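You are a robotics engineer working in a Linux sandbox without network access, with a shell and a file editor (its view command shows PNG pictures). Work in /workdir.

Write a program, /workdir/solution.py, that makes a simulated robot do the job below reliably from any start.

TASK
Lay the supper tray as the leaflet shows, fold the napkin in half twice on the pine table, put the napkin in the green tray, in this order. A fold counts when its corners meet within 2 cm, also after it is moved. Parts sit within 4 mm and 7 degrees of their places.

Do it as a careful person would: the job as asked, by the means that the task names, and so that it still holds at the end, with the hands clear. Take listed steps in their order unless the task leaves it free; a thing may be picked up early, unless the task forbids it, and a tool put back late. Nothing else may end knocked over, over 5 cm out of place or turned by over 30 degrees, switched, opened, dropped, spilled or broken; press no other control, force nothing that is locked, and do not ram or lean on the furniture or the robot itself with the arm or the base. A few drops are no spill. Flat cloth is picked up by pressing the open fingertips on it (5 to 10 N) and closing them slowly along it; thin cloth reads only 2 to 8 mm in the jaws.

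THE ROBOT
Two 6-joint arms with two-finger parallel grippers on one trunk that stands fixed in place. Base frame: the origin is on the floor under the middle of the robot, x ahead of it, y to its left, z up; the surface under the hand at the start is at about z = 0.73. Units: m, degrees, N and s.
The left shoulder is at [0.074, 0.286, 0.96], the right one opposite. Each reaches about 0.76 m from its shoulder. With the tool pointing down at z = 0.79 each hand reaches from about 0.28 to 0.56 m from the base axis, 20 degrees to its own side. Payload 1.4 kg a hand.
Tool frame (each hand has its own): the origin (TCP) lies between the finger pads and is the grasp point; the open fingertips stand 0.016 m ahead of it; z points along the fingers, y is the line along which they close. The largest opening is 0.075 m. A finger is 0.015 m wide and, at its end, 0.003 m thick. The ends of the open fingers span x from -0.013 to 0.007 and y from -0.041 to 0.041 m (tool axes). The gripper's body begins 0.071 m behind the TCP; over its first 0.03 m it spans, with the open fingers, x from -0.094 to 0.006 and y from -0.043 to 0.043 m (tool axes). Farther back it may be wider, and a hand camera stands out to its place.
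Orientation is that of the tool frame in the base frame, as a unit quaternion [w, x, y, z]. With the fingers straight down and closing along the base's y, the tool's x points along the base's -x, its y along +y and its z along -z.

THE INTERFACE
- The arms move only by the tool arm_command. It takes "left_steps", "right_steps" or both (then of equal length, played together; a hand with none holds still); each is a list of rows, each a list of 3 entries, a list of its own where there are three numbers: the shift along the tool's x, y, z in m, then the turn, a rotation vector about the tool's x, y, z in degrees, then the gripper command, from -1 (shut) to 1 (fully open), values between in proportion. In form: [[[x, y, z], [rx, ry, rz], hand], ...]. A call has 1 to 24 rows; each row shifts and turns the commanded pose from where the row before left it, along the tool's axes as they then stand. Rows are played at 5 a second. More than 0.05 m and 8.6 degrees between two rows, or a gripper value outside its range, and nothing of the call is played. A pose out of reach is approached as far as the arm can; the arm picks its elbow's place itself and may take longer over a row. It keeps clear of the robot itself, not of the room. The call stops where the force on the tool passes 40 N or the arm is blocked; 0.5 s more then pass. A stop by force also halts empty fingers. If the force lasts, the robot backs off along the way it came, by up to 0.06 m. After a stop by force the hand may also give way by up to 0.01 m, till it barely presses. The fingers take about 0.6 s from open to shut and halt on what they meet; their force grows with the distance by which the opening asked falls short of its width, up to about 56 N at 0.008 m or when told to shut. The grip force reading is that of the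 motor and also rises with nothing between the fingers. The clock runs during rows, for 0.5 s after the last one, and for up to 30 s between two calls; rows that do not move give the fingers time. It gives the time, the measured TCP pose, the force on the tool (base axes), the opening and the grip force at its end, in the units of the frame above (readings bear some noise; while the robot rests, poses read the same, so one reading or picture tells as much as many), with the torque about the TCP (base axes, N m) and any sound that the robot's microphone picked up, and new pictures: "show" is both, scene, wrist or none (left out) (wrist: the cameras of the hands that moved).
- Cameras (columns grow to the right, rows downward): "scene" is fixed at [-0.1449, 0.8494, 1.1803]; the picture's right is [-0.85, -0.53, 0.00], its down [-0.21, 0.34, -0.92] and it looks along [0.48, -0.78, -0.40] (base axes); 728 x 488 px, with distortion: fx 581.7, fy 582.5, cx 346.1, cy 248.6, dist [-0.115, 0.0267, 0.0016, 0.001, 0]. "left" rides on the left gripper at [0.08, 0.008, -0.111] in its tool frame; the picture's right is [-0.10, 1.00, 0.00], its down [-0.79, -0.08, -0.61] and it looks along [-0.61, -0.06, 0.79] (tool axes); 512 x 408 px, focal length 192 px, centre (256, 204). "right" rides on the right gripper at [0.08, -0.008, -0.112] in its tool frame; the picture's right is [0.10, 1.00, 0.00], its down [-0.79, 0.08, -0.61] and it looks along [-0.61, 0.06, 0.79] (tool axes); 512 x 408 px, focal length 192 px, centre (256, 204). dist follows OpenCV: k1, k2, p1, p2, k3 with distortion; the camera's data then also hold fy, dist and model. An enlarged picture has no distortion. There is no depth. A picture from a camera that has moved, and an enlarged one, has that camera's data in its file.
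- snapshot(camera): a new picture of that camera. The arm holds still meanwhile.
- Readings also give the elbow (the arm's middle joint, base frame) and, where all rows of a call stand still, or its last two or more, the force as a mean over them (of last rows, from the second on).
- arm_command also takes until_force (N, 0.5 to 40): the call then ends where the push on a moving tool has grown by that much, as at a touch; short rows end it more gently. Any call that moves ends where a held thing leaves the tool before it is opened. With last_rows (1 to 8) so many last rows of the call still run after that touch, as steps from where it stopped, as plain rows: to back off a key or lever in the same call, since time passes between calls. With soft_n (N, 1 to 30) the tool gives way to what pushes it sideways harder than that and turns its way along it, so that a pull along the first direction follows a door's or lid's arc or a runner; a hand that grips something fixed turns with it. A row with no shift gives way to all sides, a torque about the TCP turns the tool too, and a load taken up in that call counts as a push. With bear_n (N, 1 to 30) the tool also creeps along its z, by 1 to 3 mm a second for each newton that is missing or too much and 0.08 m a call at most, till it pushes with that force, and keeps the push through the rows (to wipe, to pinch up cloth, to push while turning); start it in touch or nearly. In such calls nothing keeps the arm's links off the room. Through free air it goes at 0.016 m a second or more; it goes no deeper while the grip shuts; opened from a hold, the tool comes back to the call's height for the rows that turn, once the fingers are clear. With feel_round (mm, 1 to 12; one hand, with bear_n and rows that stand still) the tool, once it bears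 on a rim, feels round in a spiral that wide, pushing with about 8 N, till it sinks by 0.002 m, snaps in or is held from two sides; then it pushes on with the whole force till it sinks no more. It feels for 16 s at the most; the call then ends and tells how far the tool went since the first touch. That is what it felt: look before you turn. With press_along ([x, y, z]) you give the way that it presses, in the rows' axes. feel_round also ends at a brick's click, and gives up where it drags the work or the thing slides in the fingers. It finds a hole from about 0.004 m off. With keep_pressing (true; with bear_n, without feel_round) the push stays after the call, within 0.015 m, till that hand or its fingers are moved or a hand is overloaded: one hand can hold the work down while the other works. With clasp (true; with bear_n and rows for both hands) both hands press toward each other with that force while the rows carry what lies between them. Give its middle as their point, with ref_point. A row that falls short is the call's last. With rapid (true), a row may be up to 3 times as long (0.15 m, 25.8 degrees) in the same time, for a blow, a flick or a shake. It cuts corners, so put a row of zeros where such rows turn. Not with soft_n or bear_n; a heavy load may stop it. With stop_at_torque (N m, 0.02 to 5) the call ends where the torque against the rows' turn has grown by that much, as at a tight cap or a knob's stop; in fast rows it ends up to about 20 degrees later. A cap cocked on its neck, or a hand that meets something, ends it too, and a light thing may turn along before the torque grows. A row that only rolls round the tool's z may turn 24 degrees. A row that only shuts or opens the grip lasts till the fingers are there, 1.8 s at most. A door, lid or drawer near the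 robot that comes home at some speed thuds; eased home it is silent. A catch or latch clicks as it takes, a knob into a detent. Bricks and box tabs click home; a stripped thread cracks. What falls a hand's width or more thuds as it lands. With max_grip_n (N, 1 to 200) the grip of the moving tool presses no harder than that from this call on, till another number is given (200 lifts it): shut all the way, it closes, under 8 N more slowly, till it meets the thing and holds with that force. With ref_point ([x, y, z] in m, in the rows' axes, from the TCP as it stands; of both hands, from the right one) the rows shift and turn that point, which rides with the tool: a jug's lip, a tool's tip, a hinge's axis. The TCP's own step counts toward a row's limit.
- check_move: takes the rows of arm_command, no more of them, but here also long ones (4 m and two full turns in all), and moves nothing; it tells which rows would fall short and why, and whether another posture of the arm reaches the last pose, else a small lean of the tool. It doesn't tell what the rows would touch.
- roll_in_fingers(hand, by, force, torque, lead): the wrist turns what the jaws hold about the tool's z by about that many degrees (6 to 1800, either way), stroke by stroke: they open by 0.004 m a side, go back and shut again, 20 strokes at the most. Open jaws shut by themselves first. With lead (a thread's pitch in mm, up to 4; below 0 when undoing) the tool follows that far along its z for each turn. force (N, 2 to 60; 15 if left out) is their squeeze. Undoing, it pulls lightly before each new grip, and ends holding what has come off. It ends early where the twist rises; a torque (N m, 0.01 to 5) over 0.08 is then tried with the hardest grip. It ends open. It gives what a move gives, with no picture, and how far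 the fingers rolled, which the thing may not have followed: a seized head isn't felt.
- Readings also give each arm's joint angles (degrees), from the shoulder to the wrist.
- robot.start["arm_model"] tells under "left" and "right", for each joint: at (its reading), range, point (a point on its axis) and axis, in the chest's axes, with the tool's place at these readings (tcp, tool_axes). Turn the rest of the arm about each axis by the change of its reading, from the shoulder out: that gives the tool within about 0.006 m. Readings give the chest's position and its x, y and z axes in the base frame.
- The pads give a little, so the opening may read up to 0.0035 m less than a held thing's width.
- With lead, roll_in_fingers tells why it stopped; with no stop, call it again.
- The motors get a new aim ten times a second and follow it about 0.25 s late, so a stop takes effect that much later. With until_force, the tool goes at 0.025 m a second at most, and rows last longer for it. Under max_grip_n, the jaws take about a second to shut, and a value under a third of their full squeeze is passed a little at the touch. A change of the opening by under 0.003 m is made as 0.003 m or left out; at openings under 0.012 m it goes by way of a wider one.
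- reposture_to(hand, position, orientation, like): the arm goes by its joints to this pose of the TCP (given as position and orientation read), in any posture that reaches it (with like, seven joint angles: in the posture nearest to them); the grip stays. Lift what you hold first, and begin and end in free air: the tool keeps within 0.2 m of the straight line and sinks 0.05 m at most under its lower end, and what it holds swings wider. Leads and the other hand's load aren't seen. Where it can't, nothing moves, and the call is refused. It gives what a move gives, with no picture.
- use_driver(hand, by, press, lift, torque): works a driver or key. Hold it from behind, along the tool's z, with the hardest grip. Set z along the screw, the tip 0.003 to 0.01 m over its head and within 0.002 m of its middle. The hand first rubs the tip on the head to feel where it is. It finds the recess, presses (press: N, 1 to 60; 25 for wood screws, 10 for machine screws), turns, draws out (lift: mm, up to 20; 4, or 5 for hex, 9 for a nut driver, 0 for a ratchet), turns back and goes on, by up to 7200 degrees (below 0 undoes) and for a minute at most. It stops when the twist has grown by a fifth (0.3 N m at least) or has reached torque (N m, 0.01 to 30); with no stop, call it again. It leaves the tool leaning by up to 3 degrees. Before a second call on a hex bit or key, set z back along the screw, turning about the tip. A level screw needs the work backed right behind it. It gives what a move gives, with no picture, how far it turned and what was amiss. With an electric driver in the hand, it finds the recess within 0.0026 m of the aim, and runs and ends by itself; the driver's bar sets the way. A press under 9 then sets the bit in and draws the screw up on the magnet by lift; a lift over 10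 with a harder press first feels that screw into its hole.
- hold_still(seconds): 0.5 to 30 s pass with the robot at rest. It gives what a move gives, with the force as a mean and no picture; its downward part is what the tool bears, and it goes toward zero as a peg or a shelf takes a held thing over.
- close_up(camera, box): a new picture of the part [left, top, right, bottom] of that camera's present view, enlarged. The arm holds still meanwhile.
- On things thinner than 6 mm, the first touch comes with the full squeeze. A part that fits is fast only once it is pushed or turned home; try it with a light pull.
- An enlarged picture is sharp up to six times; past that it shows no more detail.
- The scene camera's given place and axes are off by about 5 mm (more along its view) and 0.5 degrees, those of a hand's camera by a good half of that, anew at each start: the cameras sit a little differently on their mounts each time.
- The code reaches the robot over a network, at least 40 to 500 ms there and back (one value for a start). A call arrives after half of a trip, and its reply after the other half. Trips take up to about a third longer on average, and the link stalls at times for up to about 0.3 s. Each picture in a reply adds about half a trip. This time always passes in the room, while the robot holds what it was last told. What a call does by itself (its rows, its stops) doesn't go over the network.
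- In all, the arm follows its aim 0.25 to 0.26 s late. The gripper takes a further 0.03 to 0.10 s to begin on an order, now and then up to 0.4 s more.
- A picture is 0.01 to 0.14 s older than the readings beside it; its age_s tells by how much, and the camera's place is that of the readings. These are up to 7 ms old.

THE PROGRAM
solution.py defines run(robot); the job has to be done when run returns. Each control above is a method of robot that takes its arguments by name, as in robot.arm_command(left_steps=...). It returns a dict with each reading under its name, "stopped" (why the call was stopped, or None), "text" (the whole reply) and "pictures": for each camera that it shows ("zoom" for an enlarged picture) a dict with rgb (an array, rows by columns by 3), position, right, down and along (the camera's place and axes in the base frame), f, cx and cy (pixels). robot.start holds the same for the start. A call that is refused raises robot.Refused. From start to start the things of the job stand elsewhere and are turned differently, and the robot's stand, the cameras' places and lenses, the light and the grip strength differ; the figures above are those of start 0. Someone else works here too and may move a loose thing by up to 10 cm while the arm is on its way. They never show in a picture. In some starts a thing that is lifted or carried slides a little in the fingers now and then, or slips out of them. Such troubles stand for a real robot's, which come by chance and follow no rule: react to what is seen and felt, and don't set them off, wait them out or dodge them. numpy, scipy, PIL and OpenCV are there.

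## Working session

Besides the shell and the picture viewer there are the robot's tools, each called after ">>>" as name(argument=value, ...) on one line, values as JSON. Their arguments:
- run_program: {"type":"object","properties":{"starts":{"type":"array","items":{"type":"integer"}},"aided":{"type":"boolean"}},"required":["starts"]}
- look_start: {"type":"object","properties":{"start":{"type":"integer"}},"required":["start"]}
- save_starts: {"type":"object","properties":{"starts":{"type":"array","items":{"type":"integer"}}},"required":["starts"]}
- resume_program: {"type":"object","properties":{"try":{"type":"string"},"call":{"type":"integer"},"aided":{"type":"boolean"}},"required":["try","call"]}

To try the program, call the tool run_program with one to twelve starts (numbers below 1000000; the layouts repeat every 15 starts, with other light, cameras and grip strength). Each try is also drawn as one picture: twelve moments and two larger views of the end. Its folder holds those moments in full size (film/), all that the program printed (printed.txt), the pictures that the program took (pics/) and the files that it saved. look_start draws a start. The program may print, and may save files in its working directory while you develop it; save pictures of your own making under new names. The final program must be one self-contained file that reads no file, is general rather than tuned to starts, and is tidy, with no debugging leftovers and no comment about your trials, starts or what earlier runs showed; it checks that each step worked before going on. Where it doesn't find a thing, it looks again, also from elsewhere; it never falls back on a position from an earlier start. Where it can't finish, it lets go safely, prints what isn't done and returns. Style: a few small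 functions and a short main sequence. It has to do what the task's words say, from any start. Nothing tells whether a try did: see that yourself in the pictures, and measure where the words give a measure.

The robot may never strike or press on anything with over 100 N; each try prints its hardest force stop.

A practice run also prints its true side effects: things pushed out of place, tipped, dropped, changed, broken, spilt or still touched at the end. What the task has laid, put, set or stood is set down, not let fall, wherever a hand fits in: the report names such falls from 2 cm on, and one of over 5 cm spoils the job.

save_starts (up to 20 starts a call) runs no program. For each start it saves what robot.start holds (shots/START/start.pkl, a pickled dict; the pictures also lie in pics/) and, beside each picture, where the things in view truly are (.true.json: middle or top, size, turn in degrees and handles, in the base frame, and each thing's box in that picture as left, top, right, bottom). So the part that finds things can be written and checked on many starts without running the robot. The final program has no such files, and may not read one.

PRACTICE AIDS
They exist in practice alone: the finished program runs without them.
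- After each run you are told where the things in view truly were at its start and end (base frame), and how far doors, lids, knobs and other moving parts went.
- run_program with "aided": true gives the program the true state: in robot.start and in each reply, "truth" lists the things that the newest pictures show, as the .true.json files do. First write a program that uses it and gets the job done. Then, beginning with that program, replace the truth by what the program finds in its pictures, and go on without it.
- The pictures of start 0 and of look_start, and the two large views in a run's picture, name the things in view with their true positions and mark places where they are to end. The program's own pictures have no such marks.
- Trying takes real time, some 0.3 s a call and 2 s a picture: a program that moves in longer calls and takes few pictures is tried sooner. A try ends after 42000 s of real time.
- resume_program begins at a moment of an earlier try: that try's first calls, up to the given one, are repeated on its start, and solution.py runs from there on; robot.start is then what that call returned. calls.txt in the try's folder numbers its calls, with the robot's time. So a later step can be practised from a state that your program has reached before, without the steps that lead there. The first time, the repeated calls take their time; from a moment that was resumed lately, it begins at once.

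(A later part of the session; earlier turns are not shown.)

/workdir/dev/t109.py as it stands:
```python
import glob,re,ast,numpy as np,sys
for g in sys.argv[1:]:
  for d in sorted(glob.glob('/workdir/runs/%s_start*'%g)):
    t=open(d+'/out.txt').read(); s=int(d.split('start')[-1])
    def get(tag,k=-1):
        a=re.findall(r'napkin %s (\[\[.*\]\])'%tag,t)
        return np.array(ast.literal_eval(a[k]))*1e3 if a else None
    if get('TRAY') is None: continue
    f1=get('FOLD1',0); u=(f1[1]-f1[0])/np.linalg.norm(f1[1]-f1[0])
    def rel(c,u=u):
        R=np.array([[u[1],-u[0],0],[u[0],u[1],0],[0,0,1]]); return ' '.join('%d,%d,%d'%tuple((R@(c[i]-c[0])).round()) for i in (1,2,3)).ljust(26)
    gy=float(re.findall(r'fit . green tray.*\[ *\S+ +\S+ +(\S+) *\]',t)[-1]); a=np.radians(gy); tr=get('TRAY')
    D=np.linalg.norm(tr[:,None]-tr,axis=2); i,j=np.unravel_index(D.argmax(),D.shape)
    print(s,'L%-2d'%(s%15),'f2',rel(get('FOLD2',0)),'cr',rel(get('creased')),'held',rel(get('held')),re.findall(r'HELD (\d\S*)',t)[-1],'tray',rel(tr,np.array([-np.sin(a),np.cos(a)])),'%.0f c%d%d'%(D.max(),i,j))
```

```bash
cd /workdir; python3 dev/build.py; rm -rf dev/src_079; cp -r src dev/src_079; cat dev/t71.py | head -40
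```

```text
1961 lines
# dry run of put_away from logged states with a fake robot that follows commands
exec(open("off.py").read())
VERB[0]=False; V={"tamps":(.04,-.04,0)}
import re
class Fake:
    class Refused(Exception): pass
    def __init__(s,arms,start): s.arms=arms; s.start=start; s.n=0
    def check_move(s,**k): return {'text':'ok'}
    def arm_command(s,**k):
        r={'stopped':None,'pictures':{}}
        for a in s.arms:
            for row_ in k.get(a.hand+'_steps',[]):
                m=3 if k.get('rapid') else 1
                assert np.linalg.norm(row_[0])<.05*m and np.linalg.norm(row_[1])<8.6*m,row_
            q=Rotation.from_matrix(a.aim[:3,:3]).as_quat()
            r.update({a.hand+'_position':a.aim[:3,3],a.hand+'_orientation':np.r_[q[3],q[:3]],a.hand+'_opening':max(a.asked,.002),a.hand+'_force':[0,0,0]})
        return r
def TRACE(k,*a):
    if k.startswith(('NOTE','reach','station')): print('  ',k,*a)
look=lambda arm,reply=None:None
from_above=lambda *a:None
overview=lambda arms:None
cloth_points=lambda m,f:np.c_[np.zeros(50),np.linspace(-.1,0,50)]

from_above=lambda *a:{'cloth':np.zeros(GRID.shape[:2],bool),'wood':np.zeros(GRID.shape[:2],bool)}
ends_of=lambda *a:(0,0)
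def TRACE(k,*a):
    if k=='reaching' and a[2]<1: print(a,end=' ')
for d in sorted(glob.glob('/workdir/runs/034_start*')+glob.glob('/workdir/runs/032_start*')):
    txt=open(d+'/out.txt').read(); key='napkin FOLD1'
    if key not in txt: continue
    log=pickle.load(open(d+'/log.pkl','rb')); c=int(re.findall(r'^#(\d+)',txt[:txt.index(key)],re.M)[-1])
    arms=list(at_call(log,c).values()); f=Fake(arms,log[0][2])
    for a in arms: a.robot=f; a.aim=a.reading
    T=A(truth_at(log,c)['napkin']['own_corners']); print('\n',d[-3:],end=' ')
    yaw=yaw_of(T[1]-T[0])-90; S=flat_pose(*T[0,:2],TABLE,yaw)
    try:
        find_folded=lambda *a:S@pose((-.08,.161,0)); fold_along(arms); print('|',end=' ')
        find_folded=lambda *a:S@pose((-.08,.088,0)); put_away(arms)
    except Failed as e: print('FAILED',e)
```

>>> run_program(starts=[290,291,292,294,295,296,299,304,309,310,319,334], aided=true)

```text
start 290: the program ran to its end; ended at 171 s after 115 calls; force stops 0; side effects: none; picture: runs/079_start290/film.png
truly, at the start (base frame, m): rice bowl middle [0.551, -0.182, 0.757], turned -3.0 degrees; relish dish middle [0.693, -0.255, 0.743], turned -23.0 degrees; tea cup middle [0.689, -0.398, 0.759], turned 164.0 degrees; long chopstick middle [0.317, 0.026, 0.747], turned 75.0 degrees; long chopstick middle [0.354, 0.016, 0.747], turned 75.0 degrees; napkin middle [0.565, 0.021, 0.73], its own corners [[0.734, -0.143, 0.731], [0.727, 0.179, 0.731], [0.404, 0.177, 0.731], [0.412, -0.144, 0.731]], 100% lying open; pine table top [0.648, -0.01, 0.73], turned 90.0 degrees; basket top [0.406, 0.296, 0.735], turned -75.0 degrees; chopstick stand middle [0.335, 0.021, 0.736], turned -105.0 degrees; supper tray middle [0.383, -0.285, 0.742],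 turned -90.0 degrees; green tray middle [0.406, 0.296, 0.745], turned -75.0 degrees
truly, at the end (base frame, m): rice bowl middle [0.404, -0.207, 0.762], turned 0.0 degrees; relish dish middle [0.414, -0.305, 0.748], turned 37.0 degrees; tea cup middle [0.767, -0.415, 0.759], turned 163.0 degrees; long chopstick middle [0.317, 0.026, 0.747], turned 75.0 degrees; long chopstick middle [0.354, 0.016, 0.747], turned 75.0 degrees; napkin middle [0.565, 0.021, 0.73], its own corners [[0.734, -0.143, 0.731], [0.727, 0.179, 0.731], [0.404, 0.177, 0.731], [0.412, -0.144, 0.731]], 100% lying open; pine table top [0.648, -0.01, 0.73], turned 90.0 degrees; basket top [0.406, 0.296, 0.735], turned -75.0 degrees; green tray middle [0.406, 0.296, 0.745], turned -75.0 degrees; supper tray leaflet middle [0.897, -0.178, 0.863], turned -81.0 degrees; supper tray middle [0.383, -0.285, 0.742], turned -90.0 degrees; chopstick stand middle [0.335, 0.021, 0.736], turned -105.0 degrees

start 291: the program ran to its end; ended at 650 s after 428 calls; force stops 0; side effects: none; picture: runs/079_start291/film.png
truly, at the start (base frame, m): rice bowl middle [0.517, -0.218, 0.757], turned -164.0 degrees; relish dish middle [0.717, -0.376, 0.743], turned 162.0 degrees; tea cup middle [0.495, -0.363, 0.759], turned 15.0 degrees; long chopstick middle [0.286, -0.032, 0.747], turned 96.0 degrees; long chopstick middle [0.324, -0.028, 0.747], turned 96.0 degrees; napkin middle [0.481, -0.026, 0.74], its own corners [[0.608, -0.142, 0.731], [0.602, 0.091, 0.731], [0.378, 0.108, 0.731], [0.386, -0.133, 0.731]], 55% lying open; pine table top [0.598, -0.06, 0.73], turned 90.0 degrees; basket top [0.439, 0.25, 0.735], turned -102.0 degrees; supper tray middle [0.333, -0.335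, 0.742], turned -90.0 degrees; chopstick stand middle [0.305, -0.03, 0.736], turned -84.0 degrees; green tray middle [0.439, 0.25, 0.745], turned -102.0 degrees
truly, at the end (base frame, m): rice bowl middle [0.356, -0.257, 0.762], turned -162.0 degrees; relish dish middle [0.364, -0.355, 0.748], turned -153.0 degrees; tea cup middle [0.363, -0.43, 0.764], turned 15.0 degrees; long chopstick middle [0.27, -0.335, 0.753], turned 90.0 degrees; long chopstick middle [0.281, -0.336, 0.753], turned 90.0 degrees; napkin middle [0.436, 0.255, 0.739], its own corners [[0.506, 0.168, 0.737], [0.509, 0.17, 0.737], [0.51, 0.181, 0.738], [0.502, 0.178, 0.736]], 27% lying open; pine table top [0.598, -0.06, 0.73], turned 90.0 degrees; basket top [0.434, 0.252, 0.735], turned -104.0 degrees; chopstick stand middle [0.305, -0.03, 0.736], turned -84.0 degrees; supper tray middle [0.333, -0.335, 0.742], turned -90.0 degrees; green tray middle [0.434, 0.252, 0.745], turned -104.0 degrees

start 292: the program ran to its end; ended at 380 s after 318 calls; force stops 0; side effects: none; picture: runs/079_start292/film.png
truly, at the start (base frame, m): rice bowl middle [0.62, -0.2, 0.757], turned -170.0 degrees; relish dish middle [0.544, -0.357, 0.743], turned 109.0 degrees; tea cup middle [0.695, -0.385, 0.759], turned 22.0 degrees; long chopstick middle [0.29, 0.008, 0.747], turned 87.0 degrees; long chopstick middle [0.328, 0.005, 0.747], turned 87.0 degrees; napkin middle [0.507, 0.036, 0.731], its own corners [[0.673, -0.132, 0.731], [0.672, 0.191, 0.731], [0.351, 0.195, 0.735], [0.35, -0.124, 0.731]], 100% lying open; pine table top [0.648, -0.01, 0.73], turned 90.0 degrees; basket top [0.482, 0.301, 0.735], turned -89.0 degrees; supper tray middle [0.383, -0.285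, 0.742], turned -90.0 degrees; chopstick stand middle [0.309, 0.006, 0.736], turned -93.0 degrees; green tray middle [0.482, 0.301, 0.745], turned -89.0 degrees
truly, at the end (base frame, m): rice bowl middle [0.405, -0.208, 0.762], turned -168.0 degrees; relish dish middle [0.412, -0.301, 0.748], turned -146.0 degrees; tea cup middle [0.413, -0.377, 0.764], turned -8.0 degrees; long chopstick middle [0.321, -0.283, 0.753], turned 90.0 degrees; long chopstick middle [0.331, -0.283, 0.753], turned 90.0 degrees; napkin middle [0.48, 0.301, 0.738], its own corners [[0.556, 0.217, 0.737], [0.558, 0.221, 0.737], [0.555, 0.234, 0.739], [0.548, 0.22, 0.736]], 26% lying open; pine table top [0.648, -0.01, 0.73], turned 90.0 degrees; basket top [0.482, 0.301, 0.735], turned -89.0 degrees; chopstick stand middle [0.309, 0.006, 0.736], turned -93.0 degrees; supper tray middle [0.383, -0.285, 0.742], turned -90.0 degrees; green tray middle [0.482, 0.301, 0.745], turned -89.0 degrees

start 294: the program ran to its end; ended at 372 s after 304 calls; force stops 0; side effects: none; picture: runs/079_start294/film.png
truly, at the start (base frame, m): rice bowl middle [0.616, -0.17, 0.757], turned 131.0 degrees; relish dish middle [0.693, -0.307, 0.743], turned 80.0 degrees; tea cup middle [0.561, -0.358, 0.759], turned -165.0 degrees; long chopstick middle [0.319, 0.01, 0.747], turned 93.0 degrees; long chopstick middle [0.357, 0.012, 0.747], turned 93.0 degrees; napkin middle [0.54, 0.046, 0.732], its own corners [[0.688, -0.137, 0.731], [0.719, 0.184, 0.731], [0.404, 0.191, 0.768], [0.368, -0.093, 0.734]], 100% lying open; pine table top [0.648, -0.01, 0.73], turned 90.0 degrees; basket top [0.452, 0.296, 0.735], turned -90.0 degrees; chopstick stand middle [0.338, 0.011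, 0.736], turned -87.0 degrees; supper tray middle [0.383, -0.285, 0.742], turned -90.0 degrees; green tray middle [0.452, 0.296, 0.745], turned -90.0 degrees
truly, at the end (base frame, m): rice bowl middle [0.404, -0.208, 0.762], turned 135.0 degrees; relish dish middle [0.411, -0.304, 0.748], turned 171.0 degrees; tea cup middle [0.414, -0.38, 0.764], turned -164.0 degrees; long chopstick middle [0.323, -0.286, 0.753], turned 90.0 degrees; long chopstick middle [0.331, -0.286, 0.753], turned 90.0 degrees; napkin middle [0.453, 0.297, 0.738], its own corners [[0.536, 0.219, 0.736], [0.533, 0.222, 0.738], [0.528, 0.228, 0.739], [0.53, 0.226, 0.736]], 26% lying open; pine table top [0.648, -0.01, 0.73], turned 90.0 degrees; basket top [0.452, 0.296, 0.735], turned -90.0 degrees; chopstick stand middle [0.338, 0.011, 0.736], turned -87.0 degrees; supper tray middle [0.383, -0.285, 0.742], turned -90.0 degrees; green tray middle [0.452, 0.296, 0.745], turned -90.0 degrees

start 295: the program ran to its end; ended at 670 s after 487 calls; force stops 0; side effects: none; picture: runs/079_start295/film.png
truly, at the start (base frame, m): rice bowl middle [0.601, -0.277, 0.757], turned 127.0 degrees; relish dish middle [0.547, -0.458, 0.743], turned 118.0 degrees; tea cup middle [0.65, -0.457, 0.759], turned 7.0 degrees; long chopstick middle [0.338, -0.084, 0.747], turned 94.0 degrees; long chopstick middle [0.376, -0.081, 0.747], turned 94.0 degrees; napkin middle [0.521, -0.045, 0.735], its own corners [[0.669, -0.227, 0.731], [0.698, 0.095, 0.731], [0.385, 0.123, 0.751], [0.356, -0.188, 0.741]], 100% lying open; pine table top [0.648, -0.11, 0.73], turned 90.0 degrees; basket top [0.413, 0.197, 0.735], turned -92.0 degrees; chopstick stand middle [0.357, -0.082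, 0.736], turned -86.0 degrees; green tray middle [0.413, 0.197, 0.745], turned -92.0 degrees; supper tray middle [0.383, -0.385, 0.742], turned -90.0 degrees
truly, at the end (base frame, m): rice bowl middle [0.406, -0.306, 0.762], turned 133.0 degrees; relish dish middle [0.414, -0.405, 0.748], turned 105.0 degrees; tea cup middle [0.413, -0.48, 0.764], turned 7.0 degrees; long chopstick middle [0.32, -0.386, 0.753], turned 90.0 degrees; long chopstick middle [0.331, -0.386, 0.753], turned 90.0 degrees; napkin middle [0.41, 0.214, 0.738], its own corners [[0.487, 0.127, 0.736], [0.482, 0.129, 0.737], [0.48, 0.143, 0.739], [0.481, 0.141, 0.736]], 28% lying open; pine table top [0.648, -0.11, 0.73], turned 90.0 degrees; basket top [0.413, 0.197, 0.735], turned -92.0 degrees; chopstick stand middle [0.357, -0.082, 0.736], turned -86.0 degrees; supper tray middle [0.383, -0.385, 0.742], turned -90.0 degrees; green tray middle [0.413, 0.197, 0.745], turned -92.0 degrees

start 296: the program ran to its end; ended at 390 s after 303 calls; force stops 0; side effects: none; picture: runs/079_start296/film.png
truly, at the start (base frame, m): rice bowl middle [0.57, -0.18, 0.757], turned -69.0 degrees; relish dish middle [0.514, -0.416, 0.743], turned 4.0 degrees; tea cup middle [0.516, -0.33, 0.759], turned -162.0 degrees; long chopstick middle [0.223, 0.01, 0.747], turned 101.0 degrees; long chopstick middle [0.26, 0.017, 0.747], turned 101.0 degrees; napkin middle [0.452, 0.048, 0.73], its own corners [[0.608, -0.129, 0.731], [0.627, 0.193, 0.731], [0.305, 0.218, 0.731], [0.286, -0.104, 0.731]], 100% lying open; pine table top [0.548, -0.01, 0.73], turned 90.0 degrees; basket top [0.296, 0.334, 0.735], turned -92.0 degrees; supper tray middle [0.283, -0.285, 0.742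], turned -90.0 degrees; chopstick stand middle [0.242, 0.013, 0.736], turned -79.0 degrees; green tray middle [0.296, 0.334, 0.745], turned -92.0 degrees
truly, at the end (base frame, m): rice bowl middle [0.307, -0.207, 0.762], turned -68.0 degrees; relish dish middle [0.313, -0.301, 0.748], turned -57.0 degrees; tea cup middle [0.314, -0.38, 0.764], turned -162.0 degrees; long chopstick middle [0.22, -0.286, 0.753], turned 90.0 degrees; long chopstick middle [0.231, -0.286, 0.753], turned 90.0 degrees; napkin middle [0.297, 0.34, 0.738], its own corners [[0.381, 0.26, 0.737], [0.374, 0.262, 0.738], [0.369, 0.268, 0.741], [0.372, 0.266, 0.736]], 26% lying open; pine table top [0.548, -0.01, 0.73], turned 90.0 degrees; basket top [0.296, 0.334, 0.735], turned -92.0 degrees; chopstick stand middle [0.242, 0.013, 0.736], turned -79.0 degrees; green tray middle [0.296, 0.334, 0.745], turned -92.0 degrees; supper tray middle [0.283, -0.285, 0.742], turned -90.0 degrees

start 299: the program ran to its end; ended at 467 s after 341 calls; force stops 0; side effects: none; picture: runs/079_start299/film.png
truly, at the start (base frame, m): rice bowl middle [0.632, -0.486, 0.757], turned 58.0 degrees; relish dish middle [0.623, -0.267, 0.743], turned 57.0 degrees; tea cup middle [0.487, -0.494, 0.759], turned -146.0 degrees; long chopstick middle [0.266, -0.039, 0.747], turned 115.0 degrees; long chopstick middle [0.301, -0.023, 0.747], turned 115.0 degrees; napkin middle [0.518, -0.054, 0.731], its own corners [[0.684, -0.222, 0.731], [0.684, 0.1, 0.731], [0.365, 0.099, 0.753], [0.362, -0.216, 0.731]], 100% lying open; pine table top [0.598, -0.11, 0.73], turned 90.0 degrees; basket top [0.373, 0.207, 0.735], turned -82.0 degrees; chopstick stand middle [0.284, -0.031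, 0.736], turned -65.0 degrees; supper tray middle [0.333, -0.385, 0.742], turned -90.0 degrees; green tray middle [0.373, 0.207, 0.745], turned -82.0 degrees
truly, at the end (base frame, m): rice bowl middle [0.357, -0.307, 0.762], turned 68.0 degrees; relish dish middle [0.364, -0.404, 0.748], turned -18.0 degrees; tea cup middle [0.362, -0.479, 0.764], turned -161.0 degrees; long chopstick middle [0.273, -0.388, 0.753], turned 90.0 degrees; long chopstick middle [0.281, -0.387, 0.753], turned 90.0 degrees; napkin middle [0.366, 0.206, 0.739], its own corners [[0.454, 0.142, 0.737], [0.456, 0.144, 0.737], [0.458, 0.152, 0.738], [0.449, 0.144, 0.736]], 27% lying open; pine table top [0.598, -0.11, 0.73], turned 90.0 degrees; basket top [0.373, 0.207, 0.735], turned -82.0 degrees; chopstick stand middle [0.284, -0.031, 0.736], turned -65.0 degrees; supper tray middle [0.333, -0.385, 0.742], turned -90.0 degrees; green tray middle [0.373, 0.207, 0.745], turned -82.0 degrees

start 304: the program ran to its end; ended at 651 s after 401 calls; force stops 0; side effects: none; picture: runs/079_start304/film.png
truly, at the start (base frame, m): rice bowl middle [0.593, -0.245, 0.757], turned -170.0 degrees; relish dish middle [0.555, -0.375, 0.743], turned 107.0 degrees; tea cup middle [0.656, -0.368, 0.759], turned 129.0 degrees; long chopstick middle [0.318, -0.061, 0.747], turned 112.0 degrees; long chopstick middle [0.354, -0.047, 0.747], turned 112.0 degrees; napkin middle [0.572, -0.002, 0.731], its own corners [[0.726, -0.18, 0.731], [0.748, 0.142, 0.731], [0.426, 0.169, 0.735], [0.405, -0.153, 0.731]], 100% lying open; pine table top [0.648, -0.06, 0.73], turned 90.0 degrees; basket top [0.424, 0.273, 0.735], turned -80.0 degrees; supper tray middle [0.383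, -0.335, 0.742], turned -90.0 degrees; chopstick stand middle [0.336, -0.054, 0.736], turned -68.0 degrees; green tray middle [0.424, 0.273, 0.745], turned -80.0 degrees
truly, at the end (base frame, m): rice bowl middle [0.406, -0.257, 0.762], turned -168.0 degrees; relish dish middle [0.413, -0.352, 0.748], turned 107.0 degrees; tea cup middle [0.411, -0.429, 0.764], turned 115.0 degrees; long chopstick middle [0.323, -0.333, 0.753], turned 90.0 degrees; long chopstick middle [0.333, -0.333, 0.753], turned 90.0 degrees; napkin middle [0.42, 0.267, 0.739], its own corners [[0.514, 0.211, 0.737], [0.513, 0.213, 0.738], [0.511, 0.217, 0.744], [0.507, 0.212, 0.736]], 27% lying open; pine table top [0.648, -0.06, 0.73], turned 90.0 degrees; basket top [0.426, 0.268, 0.735], turned -80.0 degrees; chopstick stand middle [0.336, -0.054, 0.736], turned -68.0 degrees; supper tray middle [0.383, -0.335, 0.742], turned -90.0 degrees; green tray middle [0.426, 0.268, 0.745], turned -80.0 degrees

start 309: the program ran to its end; ended at 508 s after 370 calls; force stops 0; side effects: none; picture: runs/079_start309/film.png
truly, at the start (base frame, m): rice bowl middle [0.616, -0.17, 0.757], turned 131.0 degrees; relish dish middle [0.693, -0.307, 0.743], turned 80.0 degrees; tea cup middle [0.561, -0.358, 0.759], turned -165.0 degrees; long chopstick middle [0.319, 0.01, 0.747], turned 93.0 degrees; long chopstick middle [0.357, 0.012, 0.747], turned 93.0 degrees; napkin middle [0.54, 0.046, 0.732], its own corners [[0.688, -0.137, 0.731], [0.719, 0.184, 0.731], [0.404, 0.191, 0.768], [0.368, -0.093, 0.734]], 100% lying open; pine table top [0.648, -0.01, 0.73], turned 90.0 degrees; basket top [0.452, 0.296, 0.735], turned -90.0 degrees; supper tray middle [0.383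, -0.285, 0.742], turned -90.0 degrees; chopstick stand middle [0.338, 0.011, 0.736], turned -87.0 degrees; green tray middle [0.452, 0.296, 0.745], turned -90.0 degrees
truly, at the end (base frame, m): rice bowl middle [0.404, -0.208, 0.762], turned 136.0 degrees; relish dish middle [0.413, -0.303, 0.748], turned 171.0 degrees; tea cup middle [0.412, -0.379, 0.764], turned -165.0 degrees; long chopstick middle [0.32, -0.284, 0.753], turned 90.0 degrees; long chopstick middle [0.332, -0.283, 0.753], turned 90.0 degrees; napkin middle [0.44, 0.321, 0.74], its own corners [[0.523, 0.245, 0.737], [0.519, 0.245, 0.738], [0.512, 0.265, 0.757], [0.516, 0.251, 0.736]], 26% lying open; pine table top [0.648, -0.01, 0.73], turned 90.0 degrees; basket top [0.452, 0.294, 0.735], turned -90.0 degrees; supper tray middle [0.383, -0.285, 0.742], turned -90.0 degrees; chopstick stand middle [0.338, 0.011, 0.736], turned -87.0 degrees; green tray middle [0.452, 0.294, 0.745], turned -90.0 degrees

start 310: the program ran to its end; ended at 492 s after 317 calls; force stops 0; side effects: none; picture: runs/079_start310/film.png
truly, at the start (base frame, m): rice bowl middle [0.601, -0.277, 0.757], turned 127.0 degrees; relish dish middle [0.547, -0.458, 0.743], turned 118.0 degrees; tea cup middle [0.65, -0.457, 0.759], turned 7.0 degrees; long chopstick middle [0.338, -0.084, 0.747], turned 94.0 degrees; long chopstick middle [0.376, -0.081, 0.747], turned 94.0 degrees; napkin middle [0.521, -0.045, 0.735], its own corners [[0.669, -0.227, 0.731], [0.698, 0.095, 0.731], [0.385, 0.123, 0.751], [0.356, -0.188, 0.741]], 100% lying open; pine table top [0.648, -0.11, 0.73], turned 90.0 degrees; basket top [0.413, 0.197, 0.735], turned -92.0 degrees; chopstick stand middle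 [0.357, -0.082, 0.736], turned -86.0 degrees; supper tray middle [0.383, -0.385, 0.742], turned -90.0 degrees; green tray middle [0.413, 0.197, 0.745], turned -92.0 degrees
truly, at the end (base frame, m): rice bowl middle [0.405, -0.308, 0.762], turned 131.0 degrees; relish dish middle [0.412, -0.403, 0.748], turned 103.0 degrees; tea cup middle [0.413, -0.479, 0.764], turned 13.0 degrees; long chopstick middle [0.32, -0.387, 0.753], turned 89.0 degrees; long chopstick middle [0.33, -0.387, 0.753], turned 90.0 degrees; napkin middle [0.555, -0.085, 0.731], its own corners [[0.708, -0.256, 0.731], [0.722, 0.066, 0.732], [0.404, 0.079, 0.731], [0.398, -0.243, 0.731]], 100% lying open; pine table top [0.648, -0.11, 0.73], turned 90.0 degrees; basket top [0.41, 0.197, 0.735], turned -93.0 degrees; chopstick stand middle [0.357, -0.082, 0.736], turned -86.0 degrees; green tray middle [0.41, 0.197, 0.745], turned -93.0 degrees; supper tray middle [0.382, -0.385, 0.742], turned -90.0 degrees

start 319: the program ran to its end; ended at 543 s after 391 calls; force stops 0; side effects: none; picture: runs/079_start319/film.png
truly, at the start (base frame, m): rice bowl middle [0.593, -0.245, 0.757], turned -170.0 degrees; relish dish middle [0.555, -0.375, 0.743], turned 107.0 degrees; tea cup middle [0.656, -0.368, 0.759], turned 129.0 degrees; long chopstick middle [0.318, -0.061, 0.747], turned 112.0 degrees; long chopstick middle [0.354, -0.047, 0.747], turned 112.0 degrees; napkin middle [0.572, -0.002, 0.731], its own corners [[0.726, -0.18, 0.731], [0.748, 0.142, 0.731], [0.426, 0.169, 0.735], [0.405, -0.153, 0.731]], 100% lying open; pine table top [0.648, -0.06, 0.73], turned 90.0 degrees; basket top [0.424, 0.273, 0.735], turned -80.0 degrees; supper tray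 middle [0.383, -0.335, 0.742], turned -90.0 degrees; chopstick stand middle [0.336, -0.054, 0.736], turned -68.0 degrees; green tray middle [0.424, 0.273, 0.745], turned -80.0 degrees
truly, at the end (base frame, m): rice bowl middle [0.406, -0.258, 0.762], turned -167.0 degrees; relish dish middle [0.414, -0.354, 0.748], turned 107.0 degrees; tea cup middle [0.413, -0.429, 0.764], turned 134.0 degrees; long chopstick middle [0.324, -0.336, 0.753], turned 90.0 degrees; long chopstick middle [0.331, -0.336, 0.753], turned 90.0 degrees; napkin middle [0.421, 0.254, 0.738], its own corners [[0.517, 0.189, 0.737], [0.515, 0.193, 0.738], [0.503, 0.205, 0.75], [0.505, 0.194, 0.736]], 27% lying open; pine table top [0.648, -0.06, 0.73], turned 90.0 degrees; basket top [0.429, 0.252, 0.735], turned -79.0 degrees; chopstick stand middle [0.336, -0.054, 0.736], turned -68.0 degrees; supper tray middle [0.383, -0.335, 0.742], turned -90.0 degrees; green tray middle [0.429, 0.252, 0.745], turned -79.0 degrees

start 334: the program ran to its end; ended at 621 s after 390 calls; force stops 0; side effects: none; picture: runs/079_start334/film.png
truly, at the start (base frame, m): rice bowl middle [0.593, -0.245, 0.757], turned -170.0 degrees; relish dish middle [0.555, -0.375, 0.743], turned 107.0 degrees; tea cup middle [0.656, -0.368, 0.759], turned 129.0 degrees; long chopstick middle [0.318, -0.061, 0.747], turned 112.0 degrees; long chopstick middle [0.354, -0.047, 0.747], turned 112.0 degrees; napkin middle [0.572, -0.002, 0.731], its own corners [[0.726, -0.18, 0.731], [0.748, 0.142, 0.731], [0.426, 0.169, 0.735], [0.405, -0.153, 0.731]], 100% lying open; pine table top [0.648, -0.06, 0.73], turned 90.0 degrees; basket top [0.424, 0.273, 0.735], turned -80.0 degrees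; chopstick stand middle [0.336, -0.054, 0.736], turned -68.0 degrees; supper tray middle [0.383, -0.335, 0.742], turned -90.0 degrees; green tray middle [0.424, 0.273, 0.745], turned -80.0 degrees
truly, at the end (base frame, m): rice bowl middle [0.406, -0.258, 0.762], turned -168.0 degrees; relish dish middle [0.414, -0.353, 0.748], turned 106.0 degrees; tea cup middle [0.411, -0.429, 0.764], turned 115.0 degrees; long chopstick middle [0.322, -0.334, 0.753], turned 90.0 degrees; long chopstick middle [0.332, -0.333, 0.753], turned 90.0 degrees; napkin middle [0.426, 0.263, 0.739], its own corners [[0.522, 0.202, 0.736], [0.519, 0.201, 0.737], [0.513, 0.218, 0.745], [0.513, 0.209, 0.736]], 27% lying open; pine table top [0.648, -0.06, 0.73], turned 90.0 degrees; basket top [0.43, 0.256, 0.735], turned -78.0 degrees; chopstick stand middle [0.336, -0.054, 0.736], turned -68.0 degrees; supper tray middle [0.383, -0.335, 0.742], turned -90.0 degrees; green tray middle [0.43, 0.256, 0.745], turned -78.0 degrees
```

```bash
cd /workdir/dev; python3 t109.py 079; python3 nap.py 079 | grep 'Trying\|Not done\|==' | cut -c1-160 | grep -B1 'Trying\|Not done'; grep -l Traceback ../runs/079*/out.txt
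```

```text
291 L6  f2 4,-4,1 3,8,3 -4,8,0        cr 3,0,1 3,10,3 -4,8,0        held 3,-1,1 2,10,3 -5,8,0       2.0 tray 2,3,0 1,14,1 -6,9,-1       14 c02
292 L7  f2 3,1,1 -3,15,3 -9,3,0       cr 2,2,1 -2,16,3 -9,2,0       held 2,3,0 -2,17,2 -9,3,-1      2.0 tray 2,4,0 -1,17,2 -8,3,-1      17 c02
294 L9  f2 -6,-9,0 -10,0,8 -6,8,0     cr -2,-1,1 -6,7,3 -6,8,0      held -2,0,1 -6,8,4 -6,8,0       2.3 tray -3,3,2 -8,9,3 -6,7,0       12 c02
295 L10 f2 -4,-3,0 -8,9,7 -6,16,0     cr -4,1,1 -8,15,3 -6,16,0     held -6,2,1 -9,17,3 -6,16,0     2.2 tray -5,2,1 -8,16,3 -7,14,0     18 c02
296 L11 f2 -7,-10,0 -12,0,8 -8,6,0    cr -5,-1,0 -10,7,6 -8,7,-1    held -5,-1,0 -10,7,6 -8,7,-1    2.6 tray -7,2,1 -12,8,4 -9,6,-1     15 c02
299 L14 f2 6,-5,0 3,3,2 -5,0,-1       cr 7,-4,0 5,1,2 -4,-1,-1      held 6,-3,1 7,7,2 -5,0,-1       1.8 tray 2,2,0 5,9,1 -5,3,-1        12 c23
304 L4  f2 -3,-7,2 -3,0,10 -4,10,0    cr 0,0,2 -1,5,11 -6,8,0       held 0,0,2 0,6,11 -5,9,0        2.1 tray -1,2,1 -2,6,7 -7,2,-1      10 c23
309 L9  f2 -4,-4,2 -11,14,21 -7,7,0   cr -3,-2,2 -11,16,21 -6,7,0   held -3,0,2 -10,22,22 -6,8,0    2.5 tray -4,0,1 -11,20,20 -7,6,-1   30 c02
319 L4  f2 -1,0,3 -11,15,18 -11,6,-1  cr -2,2,2 -13,17,18 -12,6,-1  held -2,2,2 -13,19,18 -11,6,-1  2.2 tray -1,4,1 -11,18,13 -11,7,-1  25 c02
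334 L4  f2 -4,-5,0 -7,12,4 -6,7,-1    cr -5,-3,0 -8,15,4 -7,6,-1    held -5,-3,1 -7,14,4 -6,6,-1    2.2 tray -3,0,1 -5,18,9 -7,9,0      20 c02
== 290 layout 5
      Trying the tea cup again: the tea cup is no longer there
      Trying the tea cup again: the tea cup can't be reached
      Trying the tea cup again: the tea cup can't be reached
      Trying the tea cup again: the tea cup can't be reached
      Trying the tea cup again: the tea cup can't be reached
      Trying the tea cup again: the tea cup can't be reached
      Trying the tea cup again: the tea cup can't be reached
      Not done: laying the tray, the first fold, the second fold, putting the napkin in the green tray (the tea cup is not in 
== 291 layout 6
      Trying again: the fingers do not hold the napkin's middle line
      Trying again: the fingers do not hold the napkin's middle line
      Trying again: the fingers do not hold the napkin's middle line
      Trying again: the fingers do not hold the napkin's middle line
      Trying again: the napkin does not lie flat under the hands
== 292 layout 7
      Trying the relish dish again: the relish dish is no longer there
--
== 295 layout 10
      Trying the second chopstick again: the fingers did not get round the second chopstick
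      Trying the first chopstick again: the fingers did not get round the first chopstick
      Trying the first chopstick again: the fingers did not get round the first chopstick
--
== 304 layout 4
      Trying the tea cup again: the fingers did not get round the tea cup
== 309 layout 9
      Trying again: the napkin does not lie flat under the hands
== 310 layout 10
      Trying again: the fingers do not hold the napkin's middle line
      Trying again: the napkin does not lie flat under the hands
      Trying again: the fingers do not hold the napkin's middle line
      Trying again: the fingers do not hold the napkin's middle line
      Trying again: the napkin does not lie flat under the hands
      Not done: the first fold, the second fold, putting the napkin in the green tray (the napkin does not lie flat under the 
== 319 layout 4
      Trying the tea cup again: the tea cup is no longer there
```

```bash
cd /workdir; ls; ls dev | head -200 | tr '\n' ' '; wc -l src/*
```

```text
dev
pics
runs
shots
solution.py
src
start0
NOTES.md body.pkl build.py cal1.py cal2.py cal3.py cal4.py cal5.py cl.py cl2.py cl3.py col.py cs.py cs.sh dev1.py e1.py e10.py e10b.py e11.py e11b.py e12.py e12b.py e13.py e14.py e14b.py e15.py e15b.py e16.py e17.py e18.py e19.py e2.py e20.py e21.py e22.py e23.py e24.py e25.py e26.py e27.py e28.py e29.py e3.py e30.py e31.py e32.py e33.py e34.py e35.py e36.py e37.py e38.py e39.py e4.py e5.py e6.py e7.py e8.py e9.py ed.py head.py k1.py k2.py k3.py keys.py last.sh lay.py lib0.py m1.jpg m2.jpg mont.py moved.py nap.py near.py o.txt off.py ov.pkl p1.py p10.py p11.py p12.py p2.py p20.py p21.py p22.py p23.py p24.py p25.py p26.py p3.py p4.py p5.py p6.py p7.py p8.py p9.py r1.txt r110.npy r113.npy r2.txt r92.npy reg.py seq.py seq2.py show.py show2.py src_032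 src_034 src_035 src_036 src_038 src_042 src_058 src_076 src_079 sum.sh t.py t10.py t100.py t101.py t102.py t103.py t104.py t105.py t106.py t107.py t108.py t109.py t11.py t110.py t111.py t112.py t113.py t114.py t2.py t20.py t21.py t22.py t23.py t24.py t25.py t26.py t27.py t28.py t29.py t3.py t30.py t31.py t32.py t33.py t34.py t35.py t36.py t37.py t38.py t39.py t4.py t40.py t41.py t42.py t43.py t44.py t45.py t46.py t47.py t48.py t49.py t5.py t50.py t6.py t60.py t61.py t62.py t63.py t64.py t65.py t66.py t67.py t68.py t69.py t7.py t70.py t71.py t72.py t73.py t74.py t75.py t76.py t77.py t78.py t79.py t8.py t80.py t81.py t82.py t83.py t84.py t85.py t86.py t87.py   190 src/a_base.py
  143 src/b_models.py
  299 src/c_seeing.py
   98 src/d_moving.py
  107 src/e_survey.py
  189 src/f_finding.py
  166 src/g_laying.py
  112 src/h_touch.py
  160 src/i_napkin.py
  342 src/j_folding.py
   66 src/k_main.py
 1872 total
```

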